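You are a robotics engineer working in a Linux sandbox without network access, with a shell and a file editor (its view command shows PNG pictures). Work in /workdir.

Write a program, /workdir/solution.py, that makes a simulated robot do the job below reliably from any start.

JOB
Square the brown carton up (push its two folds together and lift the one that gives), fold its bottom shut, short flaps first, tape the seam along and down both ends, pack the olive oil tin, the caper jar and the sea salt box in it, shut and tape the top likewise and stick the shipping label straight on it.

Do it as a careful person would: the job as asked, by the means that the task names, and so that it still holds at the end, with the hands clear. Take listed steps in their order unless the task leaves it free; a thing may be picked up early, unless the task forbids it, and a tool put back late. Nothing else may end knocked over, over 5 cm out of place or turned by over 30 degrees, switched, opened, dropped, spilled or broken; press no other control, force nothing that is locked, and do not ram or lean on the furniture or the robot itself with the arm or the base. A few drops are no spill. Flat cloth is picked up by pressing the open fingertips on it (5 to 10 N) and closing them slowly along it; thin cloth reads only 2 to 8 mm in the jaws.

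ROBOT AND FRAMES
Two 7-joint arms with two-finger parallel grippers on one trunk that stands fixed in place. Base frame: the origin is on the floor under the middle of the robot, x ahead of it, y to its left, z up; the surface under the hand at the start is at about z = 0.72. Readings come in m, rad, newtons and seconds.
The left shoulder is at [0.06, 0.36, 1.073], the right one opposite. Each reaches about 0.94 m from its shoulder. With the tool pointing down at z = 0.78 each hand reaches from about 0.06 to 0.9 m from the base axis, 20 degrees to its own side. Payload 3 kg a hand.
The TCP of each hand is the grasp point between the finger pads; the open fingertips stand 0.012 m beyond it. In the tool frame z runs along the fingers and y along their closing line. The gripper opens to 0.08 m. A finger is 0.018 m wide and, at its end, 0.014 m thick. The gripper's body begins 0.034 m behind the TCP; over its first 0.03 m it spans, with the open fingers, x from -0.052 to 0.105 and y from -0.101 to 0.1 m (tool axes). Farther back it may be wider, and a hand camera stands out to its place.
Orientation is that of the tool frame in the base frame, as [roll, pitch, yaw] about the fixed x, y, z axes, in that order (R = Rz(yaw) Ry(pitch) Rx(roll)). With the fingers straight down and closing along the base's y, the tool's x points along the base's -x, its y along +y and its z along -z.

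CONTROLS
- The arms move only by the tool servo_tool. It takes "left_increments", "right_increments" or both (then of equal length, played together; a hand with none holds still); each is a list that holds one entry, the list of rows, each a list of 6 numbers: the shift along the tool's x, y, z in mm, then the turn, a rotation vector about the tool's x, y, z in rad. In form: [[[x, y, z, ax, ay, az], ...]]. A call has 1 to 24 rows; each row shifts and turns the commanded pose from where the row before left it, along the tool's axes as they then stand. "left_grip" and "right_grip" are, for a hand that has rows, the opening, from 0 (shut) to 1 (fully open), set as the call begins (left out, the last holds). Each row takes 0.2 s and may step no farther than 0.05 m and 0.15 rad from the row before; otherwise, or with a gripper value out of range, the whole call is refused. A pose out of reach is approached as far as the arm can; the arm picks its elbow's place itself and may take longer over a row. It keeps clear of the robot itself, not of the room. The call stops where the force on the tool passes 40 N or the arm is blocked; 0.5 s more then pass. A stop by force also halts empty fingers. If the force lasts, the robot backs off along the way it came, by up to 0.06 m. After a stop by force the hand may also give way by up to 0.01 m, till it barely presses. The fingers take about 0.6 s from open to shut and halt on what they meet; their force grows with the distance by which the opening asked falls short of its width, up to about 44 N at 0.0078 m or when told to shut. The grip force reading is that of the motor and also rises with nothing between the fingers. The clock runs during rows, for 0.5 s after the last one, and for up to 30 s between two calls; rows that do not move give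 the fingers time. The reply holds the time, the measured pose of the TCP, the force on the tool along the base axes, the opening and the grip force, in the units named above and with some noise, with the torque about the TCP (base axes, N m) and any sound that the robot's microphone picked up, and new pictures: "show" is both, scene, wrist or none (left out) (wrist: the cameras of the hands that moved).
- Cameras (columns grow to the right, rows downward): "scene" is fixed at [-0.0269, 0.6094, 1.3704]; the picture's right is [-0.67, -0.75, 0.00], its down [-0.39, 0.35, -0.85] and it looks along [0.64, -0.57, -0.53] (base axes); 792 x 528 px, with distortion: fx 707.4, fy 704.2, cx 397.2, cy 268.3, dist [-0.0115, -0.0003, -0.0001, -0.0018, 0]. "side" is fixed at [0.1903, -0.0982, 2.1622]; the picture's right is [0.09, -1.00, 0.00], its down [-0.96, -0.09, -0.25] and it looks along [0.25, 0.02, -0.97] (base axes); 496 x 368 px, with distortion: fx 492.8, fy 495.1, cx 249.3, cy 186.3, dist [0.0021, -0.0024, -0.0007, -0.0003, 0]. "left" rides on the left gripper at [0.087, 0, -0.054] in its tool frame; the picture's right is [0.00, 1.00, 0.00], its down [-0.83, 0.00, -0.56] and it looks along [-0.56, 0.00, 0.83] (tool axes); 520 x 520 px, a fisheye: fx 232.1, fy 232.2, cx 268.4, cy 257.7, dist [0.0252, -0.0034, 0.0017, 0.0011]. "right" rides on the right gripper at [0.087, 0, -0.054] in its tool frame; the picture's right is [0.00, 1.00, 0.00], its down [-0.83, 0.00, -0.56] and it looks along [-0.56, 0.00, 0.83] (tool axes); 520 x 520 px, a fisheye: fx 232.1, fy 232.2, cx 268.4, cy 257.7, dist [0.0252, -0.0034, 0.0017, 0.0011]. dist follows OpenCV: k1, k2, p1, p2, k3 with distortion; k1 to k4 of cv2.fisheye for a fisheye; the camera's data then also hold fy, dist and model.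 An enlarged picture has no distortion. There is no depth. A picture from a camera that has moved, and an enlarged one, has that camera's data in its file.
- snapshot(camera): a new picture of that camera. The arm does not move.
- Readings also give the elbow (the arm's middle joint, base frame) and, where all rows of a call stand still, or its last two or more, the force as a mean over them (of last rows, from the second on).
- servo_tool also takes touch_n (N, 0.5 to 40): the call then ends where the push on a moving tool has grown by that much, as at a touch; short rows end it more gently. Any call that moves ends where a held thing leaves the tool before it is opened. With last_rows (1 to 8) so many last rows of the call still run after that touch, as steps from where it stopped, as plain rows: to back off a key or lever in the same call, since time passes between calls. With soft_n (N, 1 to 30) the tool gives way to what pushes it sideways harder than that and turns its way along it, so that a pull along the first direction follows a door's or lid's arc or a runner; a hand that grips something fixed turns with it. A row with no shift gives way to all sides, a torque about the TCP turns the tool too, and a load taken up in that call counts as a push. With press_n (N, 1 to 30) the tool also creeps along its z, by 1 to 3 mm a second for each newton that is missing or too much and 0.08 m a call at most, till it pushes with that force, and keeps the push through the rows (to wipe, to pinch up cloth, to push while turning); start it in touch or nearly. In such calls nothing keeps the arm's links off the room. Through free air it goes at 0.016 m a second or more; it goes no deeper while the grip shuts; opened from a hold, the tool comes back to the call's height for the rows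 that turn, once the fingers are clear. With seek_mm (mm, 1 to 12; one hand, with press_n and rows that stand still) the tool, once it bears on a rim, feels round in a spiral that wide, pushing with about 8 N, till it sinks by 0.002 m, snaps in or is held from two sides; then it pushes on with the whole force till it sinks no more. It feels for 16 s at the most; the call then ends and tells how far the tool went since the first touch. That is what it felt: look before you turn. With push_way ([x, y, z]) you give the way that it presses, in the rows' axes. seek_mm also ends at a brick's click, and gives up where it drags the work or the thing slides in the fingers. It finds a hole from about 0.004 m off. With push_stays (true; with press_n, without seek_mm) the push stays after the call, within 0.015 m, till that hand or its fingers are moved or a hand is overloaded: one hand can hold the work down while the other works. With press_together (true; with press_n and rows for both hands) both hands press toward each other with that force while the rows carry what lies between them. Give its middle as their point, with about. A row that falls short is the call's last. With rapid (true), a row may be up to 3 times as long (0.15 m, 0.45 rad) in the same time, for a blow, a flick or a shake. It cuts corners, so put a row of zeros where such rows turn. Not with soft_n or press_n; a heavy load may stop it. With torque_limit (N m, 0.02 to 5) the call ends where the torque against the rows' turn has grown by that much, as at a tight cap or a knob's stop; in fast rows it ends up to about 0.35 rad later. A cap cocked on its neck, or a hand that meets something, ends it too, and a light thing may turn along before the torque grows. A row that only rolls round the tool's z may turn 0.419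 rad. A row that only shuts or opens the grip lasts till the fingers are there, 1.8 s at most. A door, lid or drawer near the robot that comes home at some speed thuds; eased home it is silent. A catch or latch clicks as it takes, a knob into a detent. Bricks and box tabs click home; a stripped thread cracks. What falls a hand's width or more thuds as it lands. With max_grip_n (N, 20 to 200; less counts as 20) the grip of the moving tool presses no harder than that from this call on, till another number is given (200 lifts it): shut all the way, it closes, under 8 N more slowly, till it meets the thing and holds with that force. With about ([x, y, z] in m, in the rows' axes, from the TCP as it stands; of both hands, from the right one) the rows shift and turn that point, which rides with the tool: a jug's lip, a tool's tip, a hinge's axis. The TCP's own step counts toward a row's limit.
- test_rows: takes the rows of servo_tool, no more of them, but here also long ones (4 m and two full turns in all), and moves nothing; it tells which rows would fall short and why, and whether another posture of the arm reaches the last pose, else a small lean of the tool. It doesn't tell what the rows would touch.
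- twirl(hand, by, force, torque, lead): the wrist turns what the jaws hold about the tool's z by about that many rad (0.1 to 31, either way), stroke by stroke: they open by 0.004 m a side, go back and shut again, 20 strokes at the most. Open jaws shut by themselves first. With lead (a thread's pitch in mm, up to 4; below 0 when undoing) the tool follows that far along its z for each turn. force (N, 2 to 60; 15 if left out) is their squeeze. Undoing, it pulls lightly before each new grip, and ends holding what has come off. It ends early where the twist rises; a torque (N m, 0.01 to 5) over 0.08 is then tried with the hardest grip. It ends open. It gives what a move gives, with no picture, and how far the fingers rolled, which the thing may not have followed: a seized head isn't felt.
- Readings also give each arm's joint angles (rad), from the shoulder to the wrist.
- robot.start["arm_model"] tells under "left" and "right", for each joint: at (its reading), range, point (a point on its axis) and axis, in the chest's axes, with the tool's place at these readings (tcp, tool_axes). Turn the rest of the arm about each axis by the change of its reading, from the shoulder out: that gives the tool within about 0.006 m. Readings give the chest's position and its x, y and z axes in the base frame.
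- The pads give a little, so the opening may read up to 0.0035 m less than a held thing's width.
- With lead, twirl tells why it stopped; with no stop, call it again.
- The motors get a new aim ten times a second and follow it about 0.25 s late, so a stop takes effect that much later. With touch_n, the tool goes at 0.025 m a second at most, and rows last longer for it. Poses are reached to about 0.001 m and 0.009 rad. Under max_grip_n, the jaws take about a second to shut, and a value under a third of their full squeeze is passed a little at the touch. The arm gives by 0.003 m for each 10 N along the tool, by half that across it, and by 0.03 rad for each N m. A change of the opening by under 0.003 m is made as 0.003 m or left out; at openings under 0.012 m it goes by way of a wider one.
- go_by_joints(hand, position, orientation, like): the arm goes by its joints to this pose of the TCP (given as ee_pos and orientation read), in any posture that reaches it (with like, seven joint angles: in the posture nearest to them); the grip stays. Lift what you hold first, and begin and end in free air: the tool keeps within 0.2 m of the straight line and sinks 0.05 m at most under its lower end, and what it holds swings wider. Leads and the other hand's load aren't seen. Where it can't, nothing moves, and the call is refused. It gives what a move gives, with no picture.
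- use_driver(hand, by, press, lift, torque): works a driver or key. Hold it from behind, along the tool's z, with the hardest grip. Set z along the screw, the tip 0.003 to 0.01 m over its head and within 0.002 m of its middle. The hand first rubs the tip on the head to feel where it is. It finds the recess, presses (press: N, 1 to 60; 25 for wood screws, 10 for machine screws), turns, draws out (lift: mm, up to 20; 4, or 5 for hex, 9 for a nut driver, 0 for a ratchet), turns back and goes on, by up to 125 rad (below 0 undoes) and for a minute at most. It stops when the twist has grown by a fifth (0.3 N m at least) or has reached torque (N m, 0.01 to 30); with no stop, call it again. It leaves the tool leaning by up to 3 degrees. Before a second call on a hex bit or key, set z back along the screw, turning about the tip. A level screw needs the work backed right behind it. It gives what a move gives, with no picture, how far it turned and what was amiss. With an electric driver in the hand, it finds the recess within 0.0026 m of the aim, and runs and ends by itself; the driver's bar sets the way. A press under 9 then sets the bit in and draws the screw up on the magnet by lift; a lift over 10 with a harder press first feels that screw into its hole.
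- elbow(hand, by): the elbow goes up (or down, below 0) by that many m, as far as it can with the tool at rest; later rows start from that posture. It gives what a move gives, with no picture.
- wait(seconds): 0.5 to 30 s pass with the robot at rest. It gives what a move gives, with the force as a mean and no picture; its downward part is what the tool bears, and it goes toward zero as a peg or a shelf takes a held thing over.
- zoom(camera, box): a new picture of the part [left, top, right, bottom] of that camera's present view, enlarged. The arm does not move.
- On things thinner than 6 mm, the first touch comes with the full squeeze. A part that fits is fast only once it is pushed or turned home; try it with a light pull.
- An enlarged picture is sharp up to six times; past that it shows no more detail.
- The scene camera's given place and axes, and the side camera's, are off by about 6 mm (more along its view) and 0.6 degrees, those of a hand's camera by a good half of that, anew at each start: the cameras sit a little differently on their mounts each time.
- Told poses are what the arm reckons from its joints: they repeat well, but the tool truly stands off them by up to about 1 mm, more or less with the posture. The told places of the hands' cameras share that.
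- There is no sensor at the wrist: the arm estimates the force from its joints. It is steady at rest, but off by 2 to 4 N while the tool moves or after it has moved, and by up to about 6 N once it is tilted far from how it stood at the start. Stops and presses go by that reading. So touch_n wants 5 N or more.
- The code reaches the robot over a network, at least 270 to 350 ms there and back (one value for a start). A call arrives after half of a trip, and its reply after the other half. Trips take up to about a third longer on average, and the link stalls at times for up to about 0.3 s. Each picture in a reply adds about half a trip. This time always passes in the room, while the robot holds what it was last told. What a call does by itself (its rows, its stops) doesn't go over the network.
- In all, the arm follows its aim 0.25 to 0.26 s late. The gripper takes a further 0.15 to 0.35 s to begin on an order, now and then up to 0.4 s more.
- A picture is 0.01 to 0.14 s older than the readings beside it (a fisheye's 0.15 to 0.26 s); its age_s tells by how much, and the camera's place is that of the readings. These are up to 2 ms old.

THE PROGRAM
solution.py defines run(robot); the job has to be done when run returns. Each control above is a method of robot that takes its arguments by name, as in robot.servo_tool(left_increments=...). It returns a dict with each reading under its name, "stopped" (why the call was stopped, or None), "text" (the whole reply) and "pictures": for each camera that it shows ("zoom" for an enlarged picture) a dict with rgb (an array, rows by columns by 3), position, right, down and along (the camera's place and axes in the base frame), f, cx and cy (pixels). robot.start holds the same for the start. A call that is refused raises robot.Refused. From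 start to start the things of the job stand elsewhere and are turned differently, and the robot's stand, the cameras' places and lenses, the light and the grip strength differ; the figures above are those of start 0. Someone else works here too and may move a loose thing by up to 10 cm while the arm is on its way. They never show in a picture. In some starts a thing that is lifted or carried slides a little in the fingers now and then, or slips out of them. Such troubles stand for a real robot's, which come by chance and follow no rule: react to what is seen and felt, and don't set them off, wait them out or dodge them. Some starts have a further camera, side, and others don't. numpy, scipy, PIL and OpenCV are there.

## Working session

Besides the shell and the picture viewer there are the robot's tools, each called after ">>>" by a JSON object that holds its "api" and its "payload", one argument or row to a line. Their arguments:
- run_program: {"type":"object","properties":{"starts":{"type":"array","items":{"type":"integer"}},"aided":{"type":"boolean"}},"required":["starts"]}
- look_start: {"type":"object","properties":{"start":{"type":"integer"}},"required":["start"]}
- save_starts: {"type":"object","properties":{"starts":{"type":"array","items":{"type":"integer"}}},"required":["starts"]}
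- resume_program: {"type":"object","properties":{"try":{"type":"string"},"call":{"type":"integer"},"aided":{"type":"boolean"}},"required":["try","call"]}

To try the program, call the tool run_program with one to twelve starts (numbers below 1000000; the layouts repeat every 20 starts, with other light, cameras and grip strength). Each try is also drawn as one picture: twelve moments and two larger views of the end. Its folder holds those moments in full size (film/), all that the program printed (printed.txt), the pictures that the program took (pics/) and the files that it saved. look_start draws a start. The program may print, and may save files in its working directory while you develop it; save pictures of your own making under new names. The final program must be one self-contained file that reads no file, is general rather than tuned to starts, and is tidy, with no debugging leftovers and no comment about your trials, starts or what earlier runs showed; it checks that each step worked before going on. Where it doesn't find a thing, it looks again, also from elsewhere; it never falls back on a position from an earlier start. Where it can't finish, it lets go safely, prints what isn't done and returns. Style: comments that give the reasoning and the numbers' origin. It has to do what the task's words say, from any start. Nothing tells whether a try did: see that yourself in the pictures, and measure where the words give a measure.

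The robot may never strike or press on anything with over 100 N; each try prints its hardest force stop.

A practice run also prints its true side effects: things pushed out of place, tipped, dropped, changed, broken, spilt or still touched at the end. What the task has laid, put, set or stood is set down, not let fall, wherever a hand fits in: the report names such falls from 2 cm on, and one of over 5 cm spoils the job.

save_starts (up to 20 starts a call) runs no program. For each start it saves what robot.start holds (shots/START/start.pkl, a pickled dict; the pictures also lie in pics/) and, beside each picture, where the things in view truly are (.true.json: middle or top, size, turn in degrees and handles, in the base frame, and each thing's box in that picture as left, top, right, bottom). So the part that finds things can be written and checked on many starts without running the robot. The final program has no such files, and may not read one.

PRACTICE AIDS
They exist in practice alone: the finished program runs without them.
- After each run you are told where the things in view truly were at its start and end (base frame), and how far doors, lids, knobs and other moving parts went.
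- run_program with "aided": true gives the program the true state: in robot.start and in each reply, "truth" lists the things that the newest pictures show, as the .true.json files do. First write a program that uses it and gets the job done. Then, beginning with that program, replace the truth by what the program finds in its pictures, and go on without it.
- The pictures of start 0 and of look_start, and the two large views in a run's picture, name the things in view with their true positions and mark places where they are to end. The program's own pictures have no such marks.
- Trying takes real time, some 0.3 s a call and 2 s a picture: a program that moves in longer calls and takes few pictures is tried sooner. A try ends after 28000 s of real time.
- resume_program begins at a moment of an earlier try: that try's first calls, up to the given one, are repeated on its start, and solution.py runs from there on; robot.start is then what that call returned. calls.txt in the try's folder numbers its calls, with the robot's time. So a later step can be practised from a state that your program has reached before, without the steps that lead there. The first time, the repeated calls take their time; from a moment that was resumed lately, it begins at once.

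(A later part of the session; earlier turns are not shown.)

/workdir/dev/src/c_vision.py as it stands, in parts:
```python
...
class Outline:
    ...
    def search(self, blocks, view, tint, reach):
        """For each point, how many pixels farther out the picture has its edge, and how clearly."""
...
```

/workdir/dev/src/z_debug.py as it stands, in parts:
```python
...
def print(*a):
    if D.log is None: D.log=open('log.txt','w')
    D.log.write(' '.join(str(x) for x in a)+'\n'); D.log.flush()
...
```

```bash
cd /workdir/dev; ./G 81 130 132 134 136 137 138 139 121 122 | grep -v "moved \(olive\|caper\|sea\)" | cut -c1-170
```

```text
== 081_start121
[1] #8
[5] #120
  #151 servo stopped in row 5 (right hand): the held thing left the tool; the commanded pose is now the measured one
taking the tape gun: stopped in row 5 (right hand): the held thing left the tool; the commanded pose is now the measured one
  #166 moved red tape gun (529,-460,749)->(529,-460,789) yaw10.0 tilt0
  #168 moved red tape gun (529,-460,789)->(529,-459,1048) yaw10.0 tilt0
  gun lifted handle (-15.4,0.4,0.1) centre (84.7,17.2,-0.6) ff31 o22.0
  #172 moved red tape gun (529,-459,1048)->(650,-65,1030) yaw-142.0 tilt90
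  gun after handle (-15.3,-0.0,-0.0) centre (84.8,16.9,0.5) ff30 o22.0
  tape (1.000,0.066,0.066) v205l
[9] #264
[10] #290
[11] #314
[14] #372
  #402 moved red tape gun (650,-65,1030)->(532,-463,749) yaw10.0 tilt0
  #409 moved red tape gun (532,-463,749)->(532,-461,789) yaw10.0 tilt0
  #411 moved red tape gun (532,-461,789)->(531,-461,1049) yaw10.0 tilt0
  #415 moved red tape gun (531,-461,1049)->(607,26,965) yaw-135.0 tilt90
  tape (1.000,0.072,0.072) v447l
[15] #448
  find_label bel None
  label None true (250.6,-118.7,-27.8) -30 tilt 0
  #467 moved red tape gun (607,26,965)->(534,-462,749) yaw10.0 tilt0
  label ('(0.3,34.9)', -0.1) true (0.6,35.0,2.1) 1 tilt 0
DONE t1185
== 081_start122
[1] #8
  #44 FORCE left (-2,27,6)
  #44 FORCE right (-0,-29,2)
[5] #98
  #130 moved red tape gun (635,-372,749)->(634,-370,789) yaw12.0 tilt0
  #132 moved red tape gun (634,-370,789)->(634,-370,1049) yaw12.0 tilt0
  gun lifted handle (-14.2,0.1,0.0) centre (86.2,17.7,0.1) ff43 o22.0
  #136 moved red tape gun (634,-370,1049)->(648,-40,1031) yaw-142.0 tilt90
  gun after handle (-14.5,0.1,-0.6) centre (86.6,16.9,0.3) ff42 o22.0
  tape (1.000,0.066,0.068) v169l
[6] #170
  #174 moved red tape gun (648,-40,1031)->(634,-368,749) yaw12.0 tilt0
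[7] #196
[9] #248
[10] #272
[11] #296
[14] #353
  #390 moved red tape gun (634,-368,749)->(633,-366,789) yaw12.0 tilt1
  #392 moved red tape gun (633,-366,789)->(633,-368,1050) yaw12.0 tilt1
  #396 moved red tape gun (633,-368,1050)->(648,-46,970) yaw-139.0 tilt90
  tape (0.829,0.072,0.072) v427l
shutting and taping the top: the tape covers 83% of the seam and runs 72 mm down one end
  TROUBLE1 #428 shut_and_tape:2345
  #438 moved red tape gun (648,-46,970)->(633,-364,749) yaw12.0 tilt0
  tape (0.829,0.072,0.072) v448l
  #469 moved red tape gun (633,-364,749)->(633,-363,789) yaw12.0 tilt0
  #471 moved red tape gun (633,-363,789)->(635,-362,1048) yaw12.0 tilt0
  #475 moved red tape gun (635,-362,1048)->(646,-47,961) yaw-139.0 tilt90
  tape (1.000,0.072,0.072) v507l
[15] #508
  #512 moved red tape gun (646,-47,961)->(633,-361,749) yaw13.0 tilt0
  find_label bel None
  label None true (376.6,24.5,-27.8) -38 tilt 0
  label ('(3.9,35.2)', 0.3) true (3.5,33.8,2.1) 0 tilt 1
DONE t1328
== 081_start130
[1] #8
  #57 servo stopped in row 3 (right hand): the force on the tool passed its limit at 47 N (the readings are from after the stop); the commanded pose is now the measured o
squaring the carton: stopped in row 3 (right hand): the force on the tool passed its limit at 47 N (the readings are from after the stop); the commanded pose is now the m
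  TROUBLE1 #57 square:1889 slide_flat:1880 both:425 move:410
  #94 FORCE left (2,26,5)
  #94 FORCE right (-4,-26,5)
[5] #160
  #192 moved red tape gun (440,-367,749)->(465,-359,788) yaw14.0 tilt0
  #194 moved red tape gun (465,-359,788)->(446,-365,1048) yaw14.0 tilt0
  gun lifted handle (-15.5,0.6,-0.5) centre (85.4,17.2,-0.8) ff31 o22.0
  #198 moved red tape gun (446,-365,1048)->(533,108,1033) yaw-130.0 tilt90
  gun after handle (-14.3,-0.5,-0.7) centre (85.8,17.3,-0.2) ff31 o22.0
  tape (1.000,0.066,0.066) v230l
[7] #258
  hover v264l (-2.7,2.8) -0.1 a0.43 b0.05
[9] #290
  REFUSED go_by_joints was refused: it found no way there; nothing moved
  #292 servo left hand out of reach, approached as far as the arm can: row 7 (row 7: the arm would meet the robot's body; short by 0.028 m and 0.052 rad)
[10] #315
[11] #339
[14] #396
  #426 moved red tape gun (533,108,1033)->(445,-366,749) yaw14.0 tilt0
  #433 moved red tape gun (445,-366,749)->(471,-358,789) yaw15.0 tilt0
  #435 moved red tape gun (471,-358,789)->(450,-363,1048) yaw15.0 tilt0
  #439 moved red tape gun (450,-363,1048)->(496,106,964) yaw-122.0 tilt90
  #471 moved red tape gun (496,106,964)->(449,-365,749) yaw15.0 tilt0
  tape (0.976,0.072,0.072) v471l
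[15] #472
  find_label bel None
  label None true (180.7,-156.7,-27.8) -52 tilt 0
  #485 servo left hand out of reach, approached as far as the arm can: row 10 (row 10: the arm would meet the other arm; short by 0.005 m and 0.052 rad)
sticking the label on: a pose was out of reach
  TROUBLE2 #485 stick_label:2383 take_label:2359 nudge:1973 both:425 move:410
  label ('(0.4,36.1)', 0.5) true (2.5,35.1,2.1) 0 tilt 0
DONE t1319
== 081_start132
[1] #8
  #66 FORCE left (1,26,4)
  #66 FORCE right (-5,-27,2)
[2] #77
  hover v085l (2.0,4.4) 0.0 a0.43 b0.14
[5] #123
  #155 moved red tape gun (520,-404,749)->(519,-402,788) yaw13.0 tilt0
  #157 moved red tape gun (519,-402,788)->(518,-403,1049) yaw13.0 tilt0
  gun lifted handle (-13.9,-0.5,-0.8) centre (86.7,17.9,-0.8) ff32 o21.9
  #161 moved red tape gun (518,-403,1049)->(647,-47,1035) yaw-143.0 tilt90
  gun after handle (-14.7,0.9,-1.4) centre (86.4,17.4,-0.6) ff32 o21.9
  tape (1.000,0.068,0.068) v193l
[6] #194
  #197 moved red tape gun (647,-47,1035)->(521,-403,749) yaw13.0 tilt0
[7] #219
standing it on its bottom: the carton seems to have been moved
  TROUBLE1 #225 stand_up:2017 tip_over:1940 hover:1714 check_carton:2524 check_carton:1710
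[9] #270
[10] #294
[11] #318
[14] #376
  #413 moved red tape gun (521,-403,749)->(520,-402,789) yaw14.0 tilt0
  #415 moved red tape gun (520,-402,789)->(520,-401,1049) yaw14.0 tilt0
  #419 moved red tape gun (520,-401,1049)->(601,-30,963) yaw-136.0 tilt90
  #451 moved red tape gun (601,-30,963)->(520,-401,749) yaw14.0 tilt0
  tape (1.000,0.072,0.072) v451l
[15] #452
  find_label bel None
  label None true (263.8,28.1,-27.8) -51 tilt 0
  label ('(5.4,36.5)', 0.2) true (6.2,35.8,2.1) 0 tilt 0
DONE t1198
== 081_start134
[5] #99
  #131 moved red tape gun (478,-462,749)->(478,-460,789) yaw11.0 tilt0
  #133 moved red tape gun (478,-460,789)->(478,-460,1049) yaw11.0 tilt0
  gun lifted handle (-14.7,0.0,-0.6) centre (85.1,17.1,-0.3) ff32 o22.1
  #137 moved red tape gun (478,-460,1049)->(654,-65,1032) yaw-143.0 tilt90
  gun after handle (-15.0,-0.1,-1.3) centre (85.0,17.8,-0.1) ff32 o22.1
  #169 moved red tape gun (654,-65,1032)->(480,-460,749) yaw10.0 tilt0
  tape (1.000,0.066,0.064) v169l
[7] #195
[9] #267
[10] #290
[11] #315
[14] #374
  #411 moved red tape gun (480,-460,749)->(479,-459,789) yaw11.0 tilt0
  #413 moved red tape gun (479,-459,789)->(480,-458,1049) yaw11.0 tilt0
  #417 moved red tape gun (480,-458,1049)->(554,42,963) yaw-129.0 tilt90
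  #449 moved red tape gun (554,42,963)->(480,-459,749) yaw10.0 tilt0
  tape (1.000,0.072,0.072) v449l
[15] #450
  find_label bel None
  label None true (254.4,-124.8,-27.8) -38 tilt 0
  label ('(1.6,34.5)', 0.1) true (2.9,34.1,2.1) 0 tilt 0
DONE t1219
== 081_start136
[5] #85
  #117 moved red tape gun (559,-566,749)->(558,-564,788) yaw9.0 tilt0
  #119 moved red tape gun (558,-564,788)->(558,-565,1049) yaw9.0 tilt0
  gun lifted handle (-14.8,0.2,0.1) centre (85.9,17.0,0.4) ff38 o22.0
  #123 moved red tape gun (558,-565,1049)->(666,-92,1032) yaw-145.0 tilt90
  gun after handle (-15.1,0.0,-1.0) centre (86.0,17.3,-0.5) ff38 o22.0
  tape (1.000,0.066,0.066) v155l
[6] #156
  #180 moved red tape gun (666,-92,1032)->(559,-563,749) yaw9.0 tilt0
[9] #212
[10] #238
[11] #262
[14] #318
  #355 moved red tape gun (559,-563,749)->(559,-562,789) yaw9.0 tilt0
  #357 moved red tape gun (559,-562,789)->(560,-562,1049) yaw9.0 tilt0
  #361 moved red tape gun (560,-562,1049)->(648,-183,961) yaw-144.0 tilt90
  tape (1.000,0.072,0.072) v393l
[15] #394
  #398 moved red tape gun (648,-183,961)->(559,-561,749) yaw9.0 tilt0
  find_label bel None
  label None true (290.3,72.5,-27.8) -55 tilt 0
  label ('(5.2,35.9)', 0.2) true (5.2,35.1,2.1) 0 tilt 0
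DONE t1074
== 081_start137
[1] #8
[5] #120
  #152 moved red tape gun (483,-507,749)->(482,-504,789) yaw10.0 tilt0
  #154 moved red tape gun (482,-504,789)->(482,-504,1049) yaw10.0 tilt0
  gun lifted handle (-14.5,0.2,0.3) centre (86.2,17.6,0.3) ff35 o22.0
  #158 moved red tape gun (482,-504,1049)->(651,-65,1032) yaw-142.0 tilt90
  gun after handle (-15.0,-0.3,0.2) centre (86.1,16.9,0.0) ff35 o22.0
  tape (1.000,0.064,0.066) v190l
[9] #248
[10] #273
[11] #297
[14] #356
  #386 moved red tape gun (651,-65,1032)->(483,-503,749) yaw10.0 tilt0
  #393 moved red tape gun (483,-503,749)->(482,-500,789) yaw11.0 tilt0
  #395 moved red tape gun (482,-500,789)->(483,-500,1049) yaw11.0 tilt0
  #399 moved red tape gun (483,-500,1049)->(601,-28,964) yaw-136.0 tilt90
  #431 moved red tape gun (601,-28,964)->(483,-499,749) yaw11.0 tilt0
  tape (1.000,0.072,0.072) v431l
[15] #432
  find_label bel None
  label None true (296.7,-121.6,-27.8) -40 tilt 0
  label ('(6.5,35.3)', 0.4) true (7.7,35.3,2.1) 1 tilt 0
DONE t1162
== 081_start138
[1] #8
  #52 FORCE right (-3,-27,2)
[5] #111
  #143 moved red tape gun (481,-463,749)->(481,-461,790) yaw10.0 tilt0
  #145 moved red tape gun (481,-461,790)->(481,-462,1049) yaw10.0 tilt0
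  gun lifted handle (-11.7,-0.2,-0.2) centre (88.9,17.1,0.8) ff32 o21.8
  #149 moved red tape gun (481,-462,1049)->(647,-62,1031) yaw-142.0 tilt90
  gun after handle (-12.1,0.6,-0.7) centre (88.1,17.0,0.4) ff32 o21.8
  tape (1.000,0.066,0.066) v181l
[6] #182
  #206 moved red tape gun (647,-62,1031)->(481,-462,749) yaw10.0 tilt0
[9] #238
[10] #263
[11] #287
[14] #345
  #382 moved red tape gun (481,-462,749)->(481,-460,790) yaw11.0 tilt0
  #384 moved red tape gun (481,-460,790)->(481,-461,1049) yaw11.0 tilt0
  #388 moved red tape gun (481,-461,1049)->(548,61,963) yaw-127.0 tilt90
  #420 moved red tape gun (548,61,963)->(482,-460,749) yaw11.0 tilt0
  tape (1.000,0.072,0.072) v420l
[15] #421
  find_label bel None
  label None true (212.1,-133.1,-27.8) -57 tilt 0
  label ('(0.0,36.4)', -0.1) true (1.5,35.0,2.1) -0 tilt 0
DONE t1157
== 081_start139
[1] #8
[4] #94
moving it to where it is taped: the carton seems to have been moved
  TROUBLE1 #97 shift_to_station:2045 hover:1714 check_carton:2524 check_carton:1710
[5] #121
  #153 moved red tape gun (593,-464,749)->(592,-462,790) yaw8.0 tilt0
  #155 moved red tape gun (592,-462,790)->(593,-463,1050) yaw8.0 tilt0
  gun lifted handle (-15.5,-1.1,0.2) centre (85.1,16.4,1.3) ff21 o22.0
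  #159 moved red tape gun (593,-463,1050)->(698,-139,1030) yaw-148.0 tilt90
  gun after handle (-14.5,-0.1,0.6) centre (86.6,16.8,2.6) ff21 o22.0
  #191 moved red tape gun (698,-139,1030)->(594,-461,749) yaw8.0 tilt0
  tape (1.000,0.066,0.066) v191l
[9] #248
[10] #272
[11] #296
[14] #352
  #389 moved red tape gun (594,-461,749)->(593,-459,789) yaw9.0 tilt1
  #391 moved red tape gun (593,-459,789)->(593,-460,1050) yaw9.0 tilt0
  #395 moved red tape gun (593,-460,1050)->(651,-53,963) yaw-142.0 tilt90
  #427 moved red tape gun (651,-53,963)->(594,-458,749) yaw9.0 tilt0
  tape (1.000,0.072,0.072) v427l
[15] #428
  find_label bel None
  label None true (271.6,-114.7,-27.8) -56 tilt 0
  label ('(5.7,36.7)', 0.4) true (6.3,34.9,2.1) 1 tilt 0
DONE t1123
```

```bash
cd /workdir/dev; cat M | head -20; ./M @81_124 4 400 'v156l*png' 'v157r*png' 'v384l*png' 'v385r*png'; cp /tmp/a.jpg /tmp/b.jpg;  grep -n "def tape_cover" -A32 src/c_vision.py
```

```text
#!/usr/bin/env python3
"""M cols width names... : montage of pictures of the last run -> /tmp/a.jpg"""
import sys,glob,cv2,numpy as np,os,re
ds=sorted(glob.glob('/workdir/runs/*'),key=lambda d:int(os.path.basename(d).split('_')[0]))
d=ds[-1]; a=sys.argv[1:]
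if a[0].startswith('@'): r,_,k=a[0][1:].partition('_'); d=[x for x in ds if int(os.path.basename(x).split('_')[0])==int(r) and (not k or x.endswith('start'+k))][0]; a=a[1:]
n,w=int(a[0]),int(a[1]); fs=[]
for p in a[2:]: fs+=sorted(glob.glob(os.path.join(d,p+'.png')))
ims=[]
for f in fs:
    i=cv2.imread(f); i=cv2.resize(i,(w,int(w*i.shape[0]/i.shape[1])),interpolation=cv2.INTER_AREA)
    cv2.putText(i,os.path.basename(f)[:-4],(4,16),0,0.5,(0,255,255),1,cv2.LINE_AA); ims.append(i)
rows=[]
for k in range(0,len(ims),n):
    r=ims[k:k+n]; h=max(i.shape[0] for i in r)
    r=np.hstack([np.pad(i,((0,h-i.shape[0]),(0,0),(0,0))) for i in r]); rows.append(np.pad(r,((0,0),(0,n*w-r.shape[1]),(0,0))))
cv2.imwrite('/tmp/a.jpg',np.vstack(rows),[1,90])
365:def tape_cover(box, views):
366-    """The share of the seam that is taped, and how far the tape runs down the far and the near end.
367-
368-    The first view sees the far end and the second the near one. Tape is twice
369-    as saturated as the card beside it, except where it glares.
370-    """
371-    def taped(view, line):
372-        across = np.array([[box.at(x, y, z) for y in (-0.012, 0, 0.012, -0.045, 0.045)] for x, z in line])
373-        saturation = view.sample(view.saturation.astype(np.float32), across)[0]
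374-        return saturation[:, :3].mean(1) > 1.3 * saturation[:, 3:].mean(1)
375-
376-    seam = [(x, BOARD) for x in np.linspace(-0.1, 0.1, 41)]
377-    depths = np.arange(0.006, 0.07, 0.002)
378-    legs = [taped(view, [(s * END, -depth) for depth in depths]) for view, s in zip(views, (1, -1))]
379-    return (np.max([taped(view, seam) for view in views], axis=0).mean(),
380-            *(BOARD + depths[np.argmin([*leg[:-1], False])] for leg in legs))
381-
382-
383-def find_leaflet(view, room):
384-    """The x of the foot of the leaflet that leans at the back of the table, and the y of its two ends."""
385-    white = from_above(view, 'white', TABLE)
386-    white[:, (PLAN_Y > room.left - 0.02) | (PLAN_Y < room.right - 0.02)] = 0
387-    white[PLAN_X < room.front + 0.2] = 0
388-    white = cv2.morphologyEx(white, cv2.MORPH_CLOSE, np.ones((3, 3)))
389-    # Only the leaflet is white over 0.16 m across; the label is narrower.
390-    white = cv2.morphologyEx(white, cv2.MORPH_OPEN, np.ones((1, int(0.16 / GRID))))
391-    columns = white.any(0)
392-    if columns.sum() * GRID < 0.2:
393-        return None
394-    y, x = PLAN_Y[columns], PLAN_X[white[:, columns].argmax(0)]
395-    foot = x < np.percentile(x, 30) + 0.03
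396-    # It is 0.42 m wide; the feeder may hide its left end.
397-    return float(np.percentile(x[foot], 5)), float(max(y[foot].max(), y[foot].min() + 0.42)), float(y[foot].min())Traceback (most recent call last):
  File "/workdir/dev/./M", line 17, in <module>
    cv2.imwrite('/tmp/a.jpg',np.vstack(rows),[1,90])
                             ~~~~~~~~~^^^^^^
    return _nx.concatenate(arrs, 0, dtype=dtype, casting=casting)
           ~~~~~~~~~~~~~~~^^^^^^^^^^^^^^^^^^^^^^^^^^^^^^^^^^^^^^^
ValueError: need at least one array to concatenate
```

View /tmp/b.jpg

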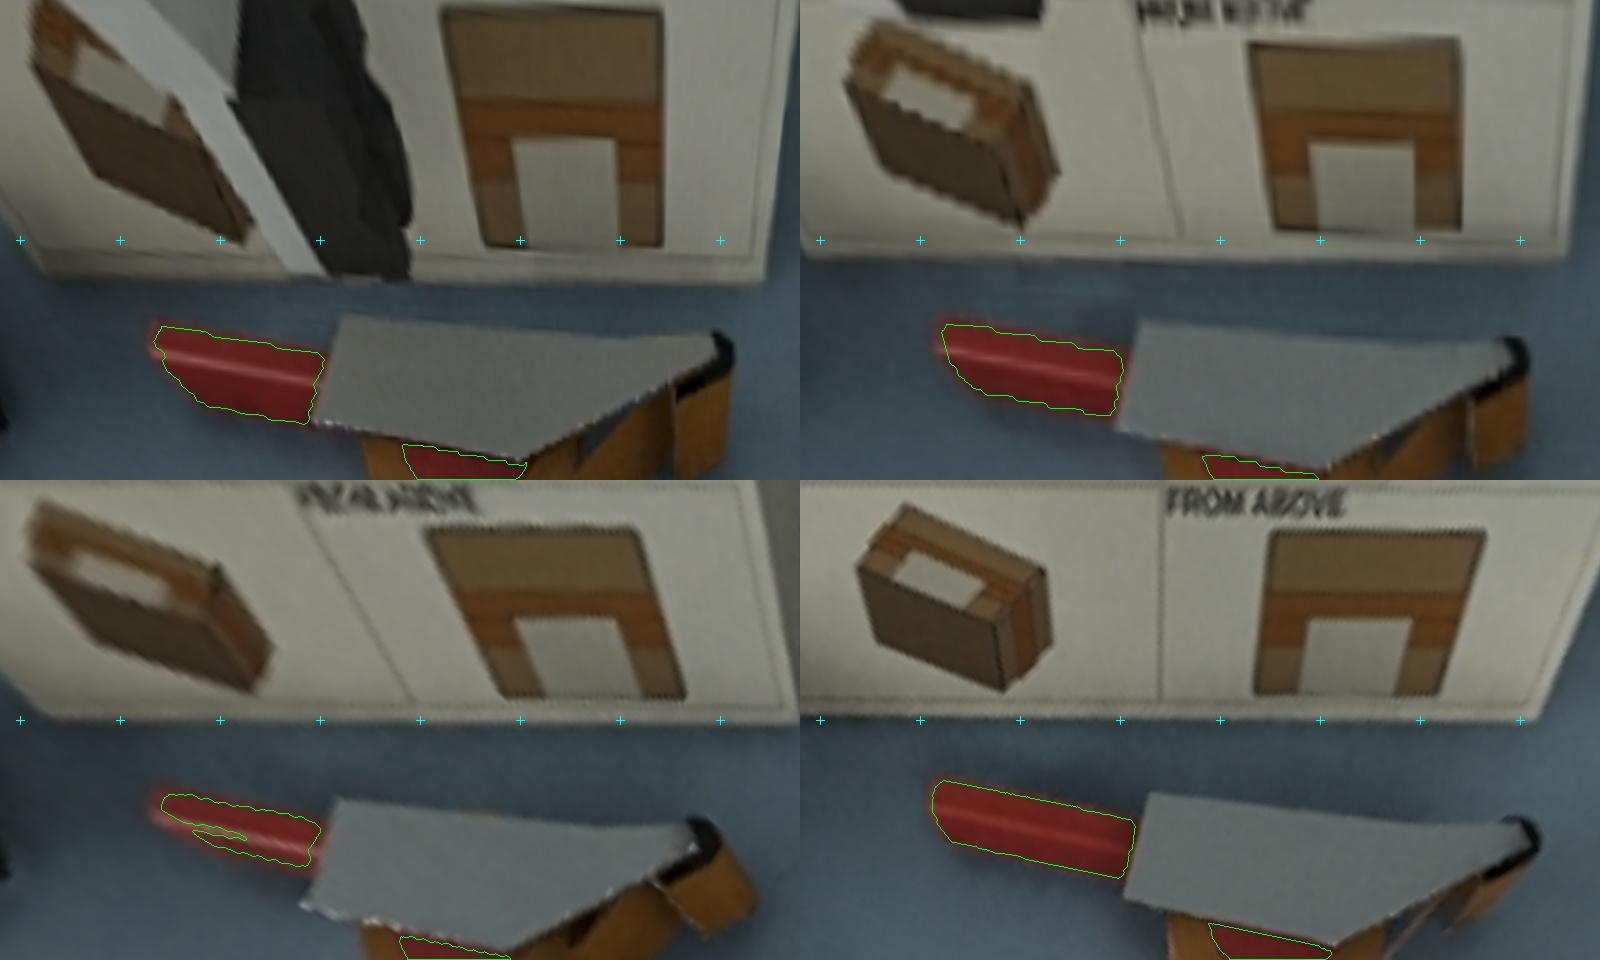

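```bash
cd /workdir/dev; sed -i 's#^n,w=int(a\[0\])#os.system("rm -f /tmp/a.jpg")\nn,w=int(a[0])#' M; ./M @81_124 3 520 'v156l' 'v157r' 'v384l'
```

```text
(no output)
```

View /tmp/a.jpg

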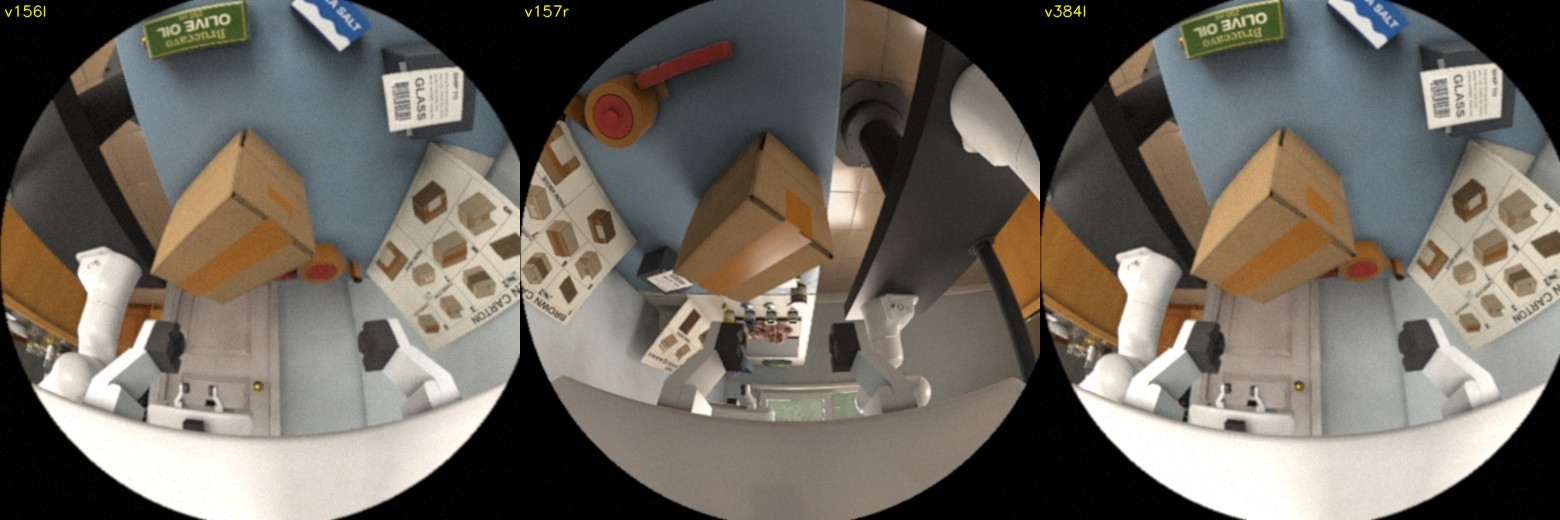

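```bash
cd /workdir/runs; python - <<'E'
import cv2,numpy as np
ims=[]
for f,c in (('081_start124/v156l.png',(275,225)),('081_start124/v384l.png',(275,225)),('081_start139/v191l.png',(275,225)),('081_start122/v427l.png',(255,235))):
    i=cv2.imread(f); r=50 if '122' not in f else 100
    ims.append(cv2.resize(i[c[1]-r:c[1]+r,c[0]-r:c[0]+r],(400,400),interpolation=cv2.INTER_CUBIC))
cv2.imwrite('/tmp/a.jpg',np.hstack(ims))
E
ls 081_start139/v19[0-3]* 081_start122/v42[6-9]*png
```

```text
081_start122/v427l.png
081_start122/v428r.png
081_start139/v191l.json
081_start139/v191l.png
081_start139/v192r.json
081_start139/v192r.png
```

View /tmp/a.jpg

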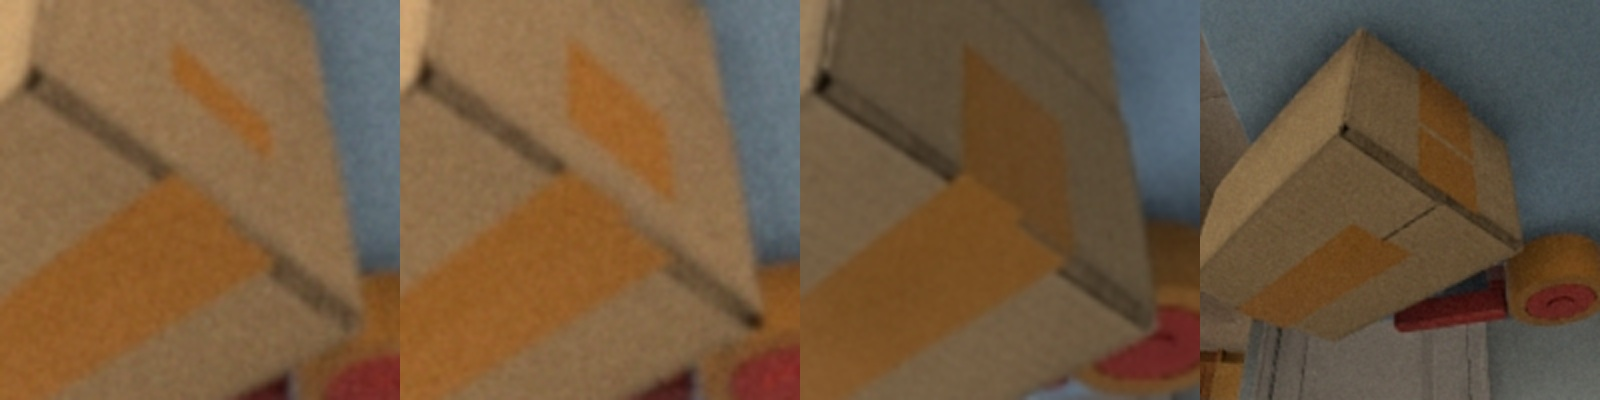

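```bash
cd /workdir/dev; cat Q; cat > /tmp/f.py <<'E'
import glob,re,numpy as np
# for each taping: forces of the calls after the last check_gun
for d in sorted(glob.glob('/workdir/runs/081_*')+glob.glob('/workdir/runs/079_*')):
    L=open(d+'/log.txt').read().split('\n'); Qs={}
    for l in open(d+'/q.txt'):
        m=re.match(r'(\d+) (\d+) (\w+) L\((.*?)\) F\((.*?)\) o(\S+) q\(.*?\) R\((.*?)\) F\((.*?)\) o(\S+)',l)
        Qs[int(m[1])]=(m[3],eval(m[4]),eval(m[5]),eval(m[7]),eval(m[8]),float(m[9]))
    yaw=0;ff='?';pend=None
    for l in L:
        m=re.search(r'see \((-?\d+),(-?\d+),(-?[\d.]+)\)',l)
        if m: yaw=float(m[3]); bx=np.array([int(m[1]),int(m[2])]); err=re.search(r'e\((.*?)\)',l[l.index(' a0'):] if ' a0' in l else l)
        m=re.search(r'ff(\d+)',l)
        if m: ff=m[1]
        m=re.search(r'#(\d+) moved red.*tilt(8|9)\d',l)
        if m:
            n=int(m[1]); c,s=np.cos(np.radians(yaw)),np.sin(np.radians(yaw)); loc=lambda f:(round(f[0]*c+f[1]*s),round(-f[0]*s+f[1]*c),f[2])
            e=eval(err[1]) if err else (0,0,0)
            pend=f"{d[-12:]} #{n} ff{ff} e{loc(e)[:2]} "+' '.join(f"{loc(Qs[k][4])[::2]}o{Qs[k][5]:.0f}" for k in range(n+1,n+5))+f" L{Qs[n+2][2][2]}"
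        if l.startswith('  tape') and pend: print(pend.replace(', ',','),l[7:26]); pend=None
E
python /tmp/f.py
```

```text
#!/usr/bin/env python3
"""Q run start from to [L|R]: readings"""
import sys,re
r,s,a,b=sys.argv[1:5]; h=sys.argv[5] if len(sys.argv)>5 else 'L'
for l in open(f'/workdir/runs/{int(r):03d}_start{s}/q.txt'):
    n=int(l.split()[0])
    if int(a)<=n<=int(b):
        head,rest=l.split(' L(',1); L,R=rest.split(' R(')
        print(head,'('+(L if h=='L' else R).strip())
081_start121 #172 ff31 e(0,0) (5,-5)o22 (11,-7)o22 (6,-4)o22 (8,10)o22 L10 (1.000,0.066,0.066)
081_start121 #415 ff30 e(0,0) (4,-6)o22 (12,-6)o22 (6,-5)o22 (6,4)o22 L21 (1.000,0.072,0.072)
081_start122 #136 ff43 e(0,1) (3,-8)o22 (15,-7)o22 (5,-9)o22 (6,8)o22 L14 (1.000,0.066,0.068)
081_start122 #396 ff42 e(0,0) (1,-6)o22 (13,-8)o22 (6,-7)o22 (5,-8)o22 L16 (0.829,0.072,0.072)
081_start122 #475 ff42 e(1,-1) (4,-6)o22 (13,-7)o22 (4,-8)o22 (9,12)o22 L18 (1.000,0.072,0.072)
081_start124 #124 ff20 e(0,0) (-6,-4)o22 (-1,-3)o23 (-3,-2)o22 (-1,7)o23 L16 (1.000,0.010,0.066)
081_start124 #200 ff20 e(0,-1) (-4,-3)o22 (1,-4)o23 (-4,-4)o22 (-2,8)o22 L16 (1.000,0.010,0.066)
081_start124 #276 ff20 e(0,-1) (-4,-2)o22 (-1,-4)o22 (-5,-3)o22 (-3,6)o22 L18 (1.000,0.010,0.066)
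081_start124 #352 ff20 e(1,0) (-6,-3)o22 (-1,-5)o22 (-4,-3)o22 (-2,8)o22 L17 (1.000,0.010,0.066)
081_start125 #136 ff45 e(0,1) (1,-3)o22 (8,-2)o22 (1,-3)o22 (0,4)o22 L15 (1.000,0.066,0.066)
081_start129 #172 ff42 e(0,0) (0,-3)o22 (7,-3)o22 (0,-3)o22 (1,2)o22 L10 (1.000,0.066,0.066)
081_start130 #198 ff31 e(0,2) (-3,-3)o22 (3,-6)o22 (-5,-4)o22 (-1,7)o22 L17 (1.000,0.066,0.066)
081_start130 #439 ff31 e(-1,1) (-2,-5)o22 (3,-4)o22 (-3,-6)o22 (-1,8)o22 L19 (0.976,0.072,0.072)
081_start132 #161 ff32 e(-1,0) (0,-2)o22 (6,-4)o22 (-2,-3)o22 (-1,6)o22 L20 (1.000,0.068,0.068)
081_start132 #419 ff31 e(-1,-1) (-1,-3)o22 (8,-2)o22 (1,-4)o22 (2,13)o22 L17 (1.000,0.072,0.072)
081_start134 #137 ff32 e(-1,0) (-2,-1)o22 (6,-4)o22 (-1,-4)o22 (1,9)o22 L14 (1.000,0.066,0.064)
081_start134 #417 ff32 e(-2,-1) (-3,-2)o22 (6,-3)o23 (-1,-3)o22 (2,12)o22 L17 (1.000,0.072,0.072)
081_start136 #123 ff38 e(0,-1) (0,-2)o22 (8,-1)o22 (0,-1)o22 (1,11)o22 L12 (1.000,0.066,0.066)
081_start136 #361 ff38 e(-1,-2) (-1,-1)o22 (8,0)o23 (0,-2)o22 (2,13)o22 L13 (1.000,0.072,0.072)
081_start137 #158 ff35 e(0,1) (-1,-6)o22 (6,-4)o22 (1,-4)o22 (1,12)o22 L13 (1.000,0.064,0.066)
081_start137 #399 ff35 e(-1,1) (1,-5)o22 (7,-4)o22 (-1,-4)o22 (3,12)o22 L15 (1.000,0.072,0.072)
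081_start138 #149 ff32 e(-1,0) (-2,-1)o22 (6,0)o23 (-1,-2)o22 (-1,17)o22 L13 (1.000,0.066,0.066)
081_start138 #388 ff32 e(-2,1) (-5,-2)o22 (1,-3)o23 (-2,-1)o22 (-2,12)o22 L18 (1.000,0.072,0.072)
081_start139 #159 ff21 e(-1,1) (-1,-6)o22 (4,-7)o23 (1,-4)o22 (1,6)o23 L13 (1.000,0.066,0.066)
081_start139 #395 ff21 e(-1,1) (-1,-6)o22 (3,-6)o23 (-1,-5)o22 (2,8)o22 L15 (1.000,0.072,0.072)
```

```bash
cd /workdir/dev; sed -n 1,222p src/d_poses.py
```

```text
# ---------------------------------------------------------------- how the hands meet the carton
# A standing carton is given as a Place: the middle of its rim (the upper hinges
# of the long flaps), x along the seam. s is +1 or -1 for the wall at +y or -y
# (long flaps) or at +x or -x (short flaps). A flap's bend counts inward.

def touching(turn, point, normal, opening=0.0, toward=None):
    """The pose whose fingertips just meet the plane through point; with toward, only the finger on that side."""
    tips = np.array([(x, s * (opening / 2 + y), TIP) for s in (1, -1) for x in (-0.009, 0.009) for y in (0, 0.014)])
    if toward is not None:
        tips = tips[tips[:, 1] * (turn[:, 1] @ toward) > 0]
    tips = tips @ turn.T
    middle = tips.mean(0)
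    return point - middle + normal * (middle @ normal - (tips @ normal).min()), turn


def leaning(place, s, lean):
    """Fingers down, closing along the place's x, leaning out toward s * y, the camera on that side too."""
    return place.axes @ rot(X, -s * lean) @ frame(-Z, s * Y)


def long_flap(box, s, bend):
    """The hinge of a long flap, its outer normal and its direction."""
    turn = box.axes @ rot(X, s * bend)
    return box.at(0, s * HALF_W), turn @ (s * Y), turn @ Z


def short_flap(box, s, bend, aside):
    turn = box.axes @ rot(Y, -s * bend)
    return box.at(s * HALF_L, aside, -SHORT_DROP), turn @ (s * X), turn @ Z


def vantage(point, azimuth, out=0.12, up=0.236, lean=18):
    """A hand whose camera looks at the point from that side, over its own fingers."""
    place = Place(*point[:2], azimuth, point[2])
    return place.at(out, 0, up), place.axes @ rot(Y, lean) @ frame(-Z, X)


def sliding(flat, s, stance, z=0.0):
    """An open hand on the flat carton; 2.5 mm into its surface, which is higher on the right, make 6 N."""
    ahead, aside, *swings = stance
    point = flat.at(ahead * (s < 0), s * 0.115 - HALF_W + aside, TIP + (0.007 if s > 0 else 0.01) + z)
    return point, rot(Z, swings[s < 0]) @ leaning(flat, s, 0)


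# While the carton rises both hands drift to the right by this much, which keeps the left one off the goods.
SQUARE_DRIFT = 0.07


def drift(rise):
    return np.interp(rise, [8, 40], [0, SQUARE_DRIFT])


def at_fold(flat, s, lean, y, z):
    """The inner corners of the fingertips at a fold of the lying carton."""
    turn = leaning(flat, s, lean)
    return flat.at(0, y, z) - turn @ vec(-0.009, 0, TIP), turn


def squaring(flat, rise, slack=0.0):
    """Both hands' poses when the short walls have risen by this much.

    Past 60 degrees the left wall would meet the hand's body, so from 56 on the
    left hand lifts its fold and the carton rocks over its right bottom edge. That
    hand leans only once the drift is over, for the lean brings its tips down to
    the table. The arms give 0.5 mm a newton: 11 mm of squeeze is the 20 N that
    let the right fingers lift their fold at first.
    """
    wall = math.radians(np.interp(rise, [0, 56, 72], [0, 56, 62]))
    rock = math.radians(rise) - wall
    squeeze = np.interp(rise, [8, 14, 25, 60, 90, 125], [0.011, 0.006, 0.003, 0.002, 0.002, 0.001]) - slack
    corner = -HALF_L - drift(rise)
    left = at_fold(flat, 1, np.interp(rise, [42, 56, 66], [0, 9, 14]),
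                   corner + 2 * HALF_L * math.cos(rock) + 0.003 * math.sin(math.radians(rise)) - squeeze,
                   (2 * HALF_L - 0.003) * math.sin(rock) + 0.0037)
    right = at_fold(flat, -1, np.interp(rise, [20, 60], [8, 0]),
                    corner - 2 * HALF_W * math.cos(wall) - 0.004 * math.sin(math.radians(min(rise, 90))) + squeeze,
                    (2 * HALF_W - 0.005) * math.sin(wall) + 0.004)
    return left, right


SWINGS = (-20, -28, -12, -35, -5)           # beyond these the hand's body would meet the flap


def level_pinch(place, point, swing):
    """The left hand level, its jaws one above the other and its camera on the left, at a level flap."""
    return point, place.axes @ rot(Z, swing) @ frame(X, Y)


def upright_pinch(box, s):
    return box.at(0, s * (HALF_W + BOARD / 2), FLAP - 0.018), box.axes @ down(180)


def short_push(box, s, bend, away=0.0):
    """The inner finger of an open hand on the outside of a short flap.

    It stands 10 mm toward the corner that is too wide, so that the flap, as it
    comes down between the long walls, wedges the carton square.
    """
    hinge, normal, way = short_flap(box, s, bend, s * 0.01)
    reach = np.interp(bend, [90, 120, 150], [0.055, 0.05, 0.044])
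    turn = box.axes @ rot(Y, s * 25) @ frame(-Z, -s * Y)
    return touching(turn, hinge + normal * (BOARD + away) + way * reach, normal, OPEN, -s * box.x)


def short_press(box, s, bend, lift=0.0):
    """The shut fingers' end on the top edge of a short flap; near its shut position on its face."""
    hinge, normal, way = short_flap(box, s, bend, 0.02)
    lean = np.interp(bend, [0, 25, 60, 90], [20, 30, 25, 15])
    turn = box.axes @ rot(Y, s * lean) @ frame(-Z, Y)
    if bend + lean < 85:
        position = hinge + normal * BOARD + way * (FLAP - SHORT_DROP) - turn[:, 2] * TIP
    else:
        position = touching(turn, hinge + normal * BOARD + way * np.interp(bend, [60, 80], [0.06, 0.052]), normal)[0]
    return position + Z * (lift - np.interp(bend, [15, 40, 70], [0.003, 0.002, 0.001])), turn


def long_press(box, s, bend, lift=0.0):
    """The fingers' ends on a long flap.

    A push from the side would slide the empty carton, so there they bear on the
    flap's top edge from above and hold it by friction. The two hands lean
    apart, the left one less: its wrist would pass through straight and flip.
    """
    hinge, normal, way = long_flap(box, s, bend)
    lean = np.interp(bend, [0, 25, 38, 80], [20, 28, 28, 30] if s > 0 else [20, 35, 42, 58])
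    turn = leaning(box, s, lean)
    empty = box.origin[2] > RIM_UPRIGHT + 0.01
    if empty and bend + lean < 90:
        depth = np.interp(bend, [15, 40, 70], [0.005, 0.003, 0.001])
        return hinge + normal * BOARD + way * FLAP + turn @ vec(0.003, 0, -TIP) + Z * (lift - depth), turn
    reach = np.interp(bend + lean, [90, 115], [0.066, 0.056]) if empty else 0.056
    position = touching(turn, hinge + normal * BOARD + way * reach, normal)[0]
    return position + normal * (lift if bend < 45 else 0) + Z * (lift - np.interp(bend, [70, 90], [0.001, 0.002])), turn


def hold_short(box, z, x=0.0, tilt=0.0):
    """The open left hand with a finger on each short flap, close to the left long flap."""
    return touching(box.axes @ rot(X, -8) @ rot(Y, tilt) @ frame(-Z, Y), box.at(x, 0.028, z), Z, OPEN)


def hold_long(box, z):
    """The open left hand with a finger on each long flap, leaning away from the right arm's way."""
    return touching(box.axes @ rot(Z, -48) @ rot(Y, -42) @ frame(-Z, X), box.at(-0.04, 0, BOARD + z), Z, OPEN)


def hold_side(box, z):
    """The open left hand on the left rim, clear of the tape."""
    return touching(leaning(box, 1, 35), box.at(0, 0.055, BOARD + z), Z, OPEN)


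def making_way(box):
    """The left hand's way from the one hold to the other, round the gun."""
    return [moved(hold_long(box, 0.08), box.y * 0.15), moved(hold_side(box, 0.08), box.y * 0.1), hold_side(box, 0.015)]


def at_wall(box, s, gap, lean, opening, x=0.0, z=-0.025):
    return touching(leaning(box, s, lean), box.at(x, s * (HALF_W + BOARD + gap), z), s * box.y, opening)


def nudging(box, s, gap):
    return at_wall(box, s, gap, 30 if box.origin[2] > RIM_UPRIGHT + 0.01 else 15, OPEN)


def clamping(box, s, gap):
    """Nearly level, so that the fingers' ends bear on the wall: their sides are too smooth to hold it."""
    return at_wall(box, s, gap, 82, 0.05, x=-0.055, z=-0.02)


def splaying(box, s, bend, away=0.0):
    """The fingers on the inside of a long flap that is bent outward (below 0)."""
    hinge, normal, way = long_flap(box, s, bend)
    point = hinge + way * np.interp(bend, [-150, -90], [0.045, 0.055]) - normal * away
    return touching(leaning(box, s, np.interp(bend, [-90, -20], [3, 20])), point, -normal, 0.06)


def unsplaying(box, s, bend, away=0.0):
    """The side of the fingers at the edge of a splayed long flap; once it is up, their tips on its outside."""
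    hinge, normal, way = long_flap(box, s, bend)
    turn = leaning(box, s, 25)
    if bend < -25:
        return hinge + way * FLAP + normal * BOARD + turn[:, 0] * (0.009 + away), turn
    return touching(turn, hinge + way * 0.058 + normal * (BOARD + away), normal, 0.06)


def quarter_turn(start, end):
    """Middles and turns of a carton that is lifted, tipped away from the robot by 90 degrees and lowered.

    start and end are Places at its middle. Midway that is 0.22 m up: its corners
    hang 0.135 m under it and have to pass over the label feeder.
    """
    way = [(start.origin + Z * 0.02, np.eye(3))]
    for share in np.linspace(0, 1, 16):
        middle = start.origin + (end.origin - start.origin) * share
        middle[2] = TABLE + 0.22
        way.append((middle, rot(Z, start.yaw + (end.yaw - start.yaw) * share) @ rot(Y, 90 * share) @ start.axes.T))
    return way + [(end.origin + Z * 0.012, way[-1][1])]


def carried(pose, about, way):
    return [(middle + turn @ (pose[0] - about), turn @ pose[1]) for middle, turn in way]


# The gun is taken where its handle ends at the roll, as near its centre of weight
# as the fingers get. That leaves 0.2 N m, which a weak grip does not hold, so the hand
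# leans back till the camera's housing lies on the handle's end and stops it from tipping.
GUN_GRASP = vec(0.05, 0, 0.002), rot(Y, -19) @ down(0)


def gun_at(box, x, z, lean):
    """The gun's frame with its roller's axis at x along the seam and z over the shut flaps.

    At lean 0 its nose points straight down; a greater lean tips the handle toward the robot.
    """
    axes = box.axes @ rot(Y, -lean) @ np.column_stack([-Z, X, -Y])
    return box.at(x, 0, BOARD + z) - axes @ GUN_ROLLER, axes


def holding(thing, grasp):
    """The hand's pose that puts a thing, gripped so, at this pose."""
    return thing[0] + thing[1] @ grasp[0], thing[1] @ grasp[1]
```

```bash
cd /workdir/dev; ./Q 81 122 395 407 R; ./Q 81 122 476 482 R;  ./Q 81 122 398 401 L; sed -n '/^\[14\]/,/TROUBLE/p' /workdir/runs/081_start122/log.txt | cut -c1-220; echo; ./Q 81 124 124 130 R;  ./Q 81 139 159 165 R
```

```text
395 926 servo (644,-52,1004) F(4,2,-7) o22.0 q(-0.39,1.19,1.07,1.19,0.21,1.66,1.58)
397 928 servo (658,-39,933) F(2,-1,-6) o22.0 q(-0.22,1.34,0.97,0.93,0.19,1.75,1.64)
398 931 servo (644,-52,934) F(11,7,-8) o22.0 q(-0.33,1.29,1.01,1.12,0.16,1.67,1.59)
399 936 servo (603,-86,1009) F(6,2,-7) o22.0 q(-0.62,1.07,1.15,1.53,0.23,1.52,1.44)
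400 941 servo (552,-129,1007) F(5,2,-8) o22.0 q(-0.87,0.99,1.24,1.84,0.23,1.41,1.26)
401 943 servo (553,-129,1007) F(4,2,-6) o22.0 q(-0.87,0.99,1.24,1.84,0.24,1.42,1.27)
402 948 servo (552,-129,1007) F(4,2,-5) o22.0 q(-0.87,0.99,1.24,1.84,0.24,1.42,1.27)
403 950 servo (552,-129,1007) F(4,1,-3) o22.0 q(-0.87,0.99,1.24,1.84,0.24,1.42,1.27)
404 953 servo (552,-129,1007) F(4,1,-4) o22.0 q(-0.87,0.99,1.24,1.84,0.24,1.42,1.27)
405 959 servo (408,-250,1010) F(6,1,3) o22.0 q(-1.65,0.97,1.55,2.46,0.18,1.32,0.76)
406 962 servo (358,-294,1002) F(5,3,-0) o21.8 q(-1.91,1.04,1.58,2.60,0.09,1.37,0.60)
407 968 servo (302,-340,967) F(4,2,-7) o22.0 q(-2.17,1.15,1.47,2.71,-0.08,1.44,0.28)
476 1113 servo (658,-40,930) F(4,1,-6) o22.0 q(-0.23,1.34,0.98,0.94,0.18,1.75,1.64)
477 1116 servo (644,-52,932) F(11,7,-7) o22.4 q(-0.32,1.28,0.98,1.12,0.19,1.67,1.58)
478 1122 servo (604,-85,1007) F(5,1,-8) o22.0 q(-0.61,1.08,1.14,1.52,0.22,1.53,1.44)
479 1126 servo (554,-128,1012) F(8,4,12) o22.1 q(-0.85,0.98,1.23,1.82,0.25,1.44,1.29)
480 1128 servo (554,-128,1012) F(6,3,13) o22.1 q(-0.85,0.98,1.23,1.82,0.25,1.44,1.29)
481 1134 servo (554,-128,1011) F(4,2,10) o22.1 q(-0.85,0.98,1.23,1.83,0.25,1.43,1.29)
482 1136 servo (554,-128,1011) F(5,3,10) o22.1 q(-0.85,0.98,1.23,1.83,0.25,1.43,1.29)
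398 931 servo (442,-203,839) F(-8,4,16) o79.6 q(1.65,0.78,-0.70,1.93,-0.72,0.23,-1.40)
399 936 servo (442,-203,839) F(-7,4,15) o79.6 q(1.65,0.78,-0.70,1.93,-0.72,0.23,-1.40)
400 941 servo (442,-203,839) F(-7,4,15) o79.6 q(1.65,0.78,-0.70,1.93,-0.72,0.23,-1.40)
401 943 servo (438,-214,880) F(-0,0,-2) o79.6 q(1.65,0.69,-0.67,1.92,-0.71,0.33,-1.45)
[14] shutting and taping the top #353 t823
  hover v357l (-0.5,-0.2) 0.0 a0.91 b0.00
  #376 moved olive oil tin (505,-159,747)->(498,-171,747) yaw40.0 tilt0
  #376 moved caper jar (427,-221,760)->(421,-234,760) yaw-61.0 tilt0
  #376 moved sea salt box (489,-173,787)->(481,-185,787) yaw-139.0 tilt0
  #376 see (476,-190,40.4) d(-8,-12) (-1,90,90,90,90) a0.72 e(-0.3,0.2,0.3)max0.9 dyaw0.4 kbf=90 ktf=90 fbf=90 ftf=90 lbf=90 ltf=90 lw=89 rbf=90 rtf=90
  find_gun gun (554,-402,12.1) e(0.8,0.8,0.1)
  refit v383r (553,-402,12.0) e(-0.2,0.7,-0.0) a0.74 d1.4
  refit v385r (558,-401,12.2) e(5.4,0.6,0.2) a0.77 d5.1
  #390 moved red tape gun (634,-368,749)->(633,-366,789) yaw12.0 tilt1
  #392 moved red tape gun (633,-366,789)->(633,-368,1050) yaw12.0 tilt1
  gun lifted handle (-20.2,0.5,0.5) centre (80.3,17.7,0.2) ff42 o22.0
  #396 moved red tape gun (633,-368,1050)->(648,-46,970) yaw-139.0 tilt90
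  #401 servo heard: snap, rip
  #410 servo heard: snap, rip
  #412 servo heard: snap
  gun after handle (-20.3,0.2,-0.0) centre (80.9,16.9,0.4) ff42 o22.0
  #428 see (478,-190,40.4) d(2,-1) (-1,90,90,90,90) a0.83 e(1.1,-0.3,0.3)max1.6 dyaw0.4 kbf=90 ktf=89 fbf=90 ftf=89 lbf=90 ltf=90 lw=89 rtf=90
  tape (0.829,0.072,0.072) v427l
shutting and taping the top: the tape covers 83% of the seam and runs 72 mm down one end
  TROUBLE1 #428 shut_and_tape:2345 

125 304 servo (613,25,1000) F(-4,-5,-4) o22.1 q(-0.22,1.20,1.04,1.12,0.24,1.66,1.70)
126 306 servo (599,10,1000) F(0,-2,-3) o22.8 q(-0.31,1.16,1.07,1.27,0.24,1.60,1.68)
127 312 servo (559,-27,1075) F(-0,-4,-2) o22.1 q(-0.60,0.96,1.24,1.62,0.31,1.48,1.49)
128 316 servo (514,-71,1078) F(1,-3,7) o22.8 q(-0.85,0.88,1.36,1.90,0.35,1.41,1.34)
129 318 servo (514,-71,1077) F(1,-3,8) o22.8 q(-0.85,0.88,1.36,1.89,0.35,1.41,1.35)
130 324 servo (514,-71,1077) F(-1,-4,7) o22.8 q(-0.85,0.88,1.36,1.89,0.35,1.41,1.35)
160 348 servo (709,-132,1000) F(-1,-1,-6) o22.0 q(-0.37,1.28,1.01,0.90,0.22,1.79,1.73)
161 351 servo (692,-142,1001) F(3,3,-7) o22.8 q(-0.49,1.23,1.06,1.09,0.20,1.71,1.70)
162 356 servo (644,-171,1075) F(1,1,-4) o22.0 q(-0.78,1.01,1.21,1.49,0.28,1.57,1.51)
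163 360 servo (590,-202,1077) F(0,1,6) o22.8 q(-1.03,0.92,1.31,1.78,0.31,1.49,1.36)
164 362 servo (590,-202,1077) F(1,-1,7) o22.8 q(-1.03,0.92,1.31,1.78,0.31,1.49,1.36)
165 368 servo (590,-202,1077) F(-1,2,6) o22.8 q(-1.03,0.92,1.31,1.78,0.31,1.49,1.36)
```

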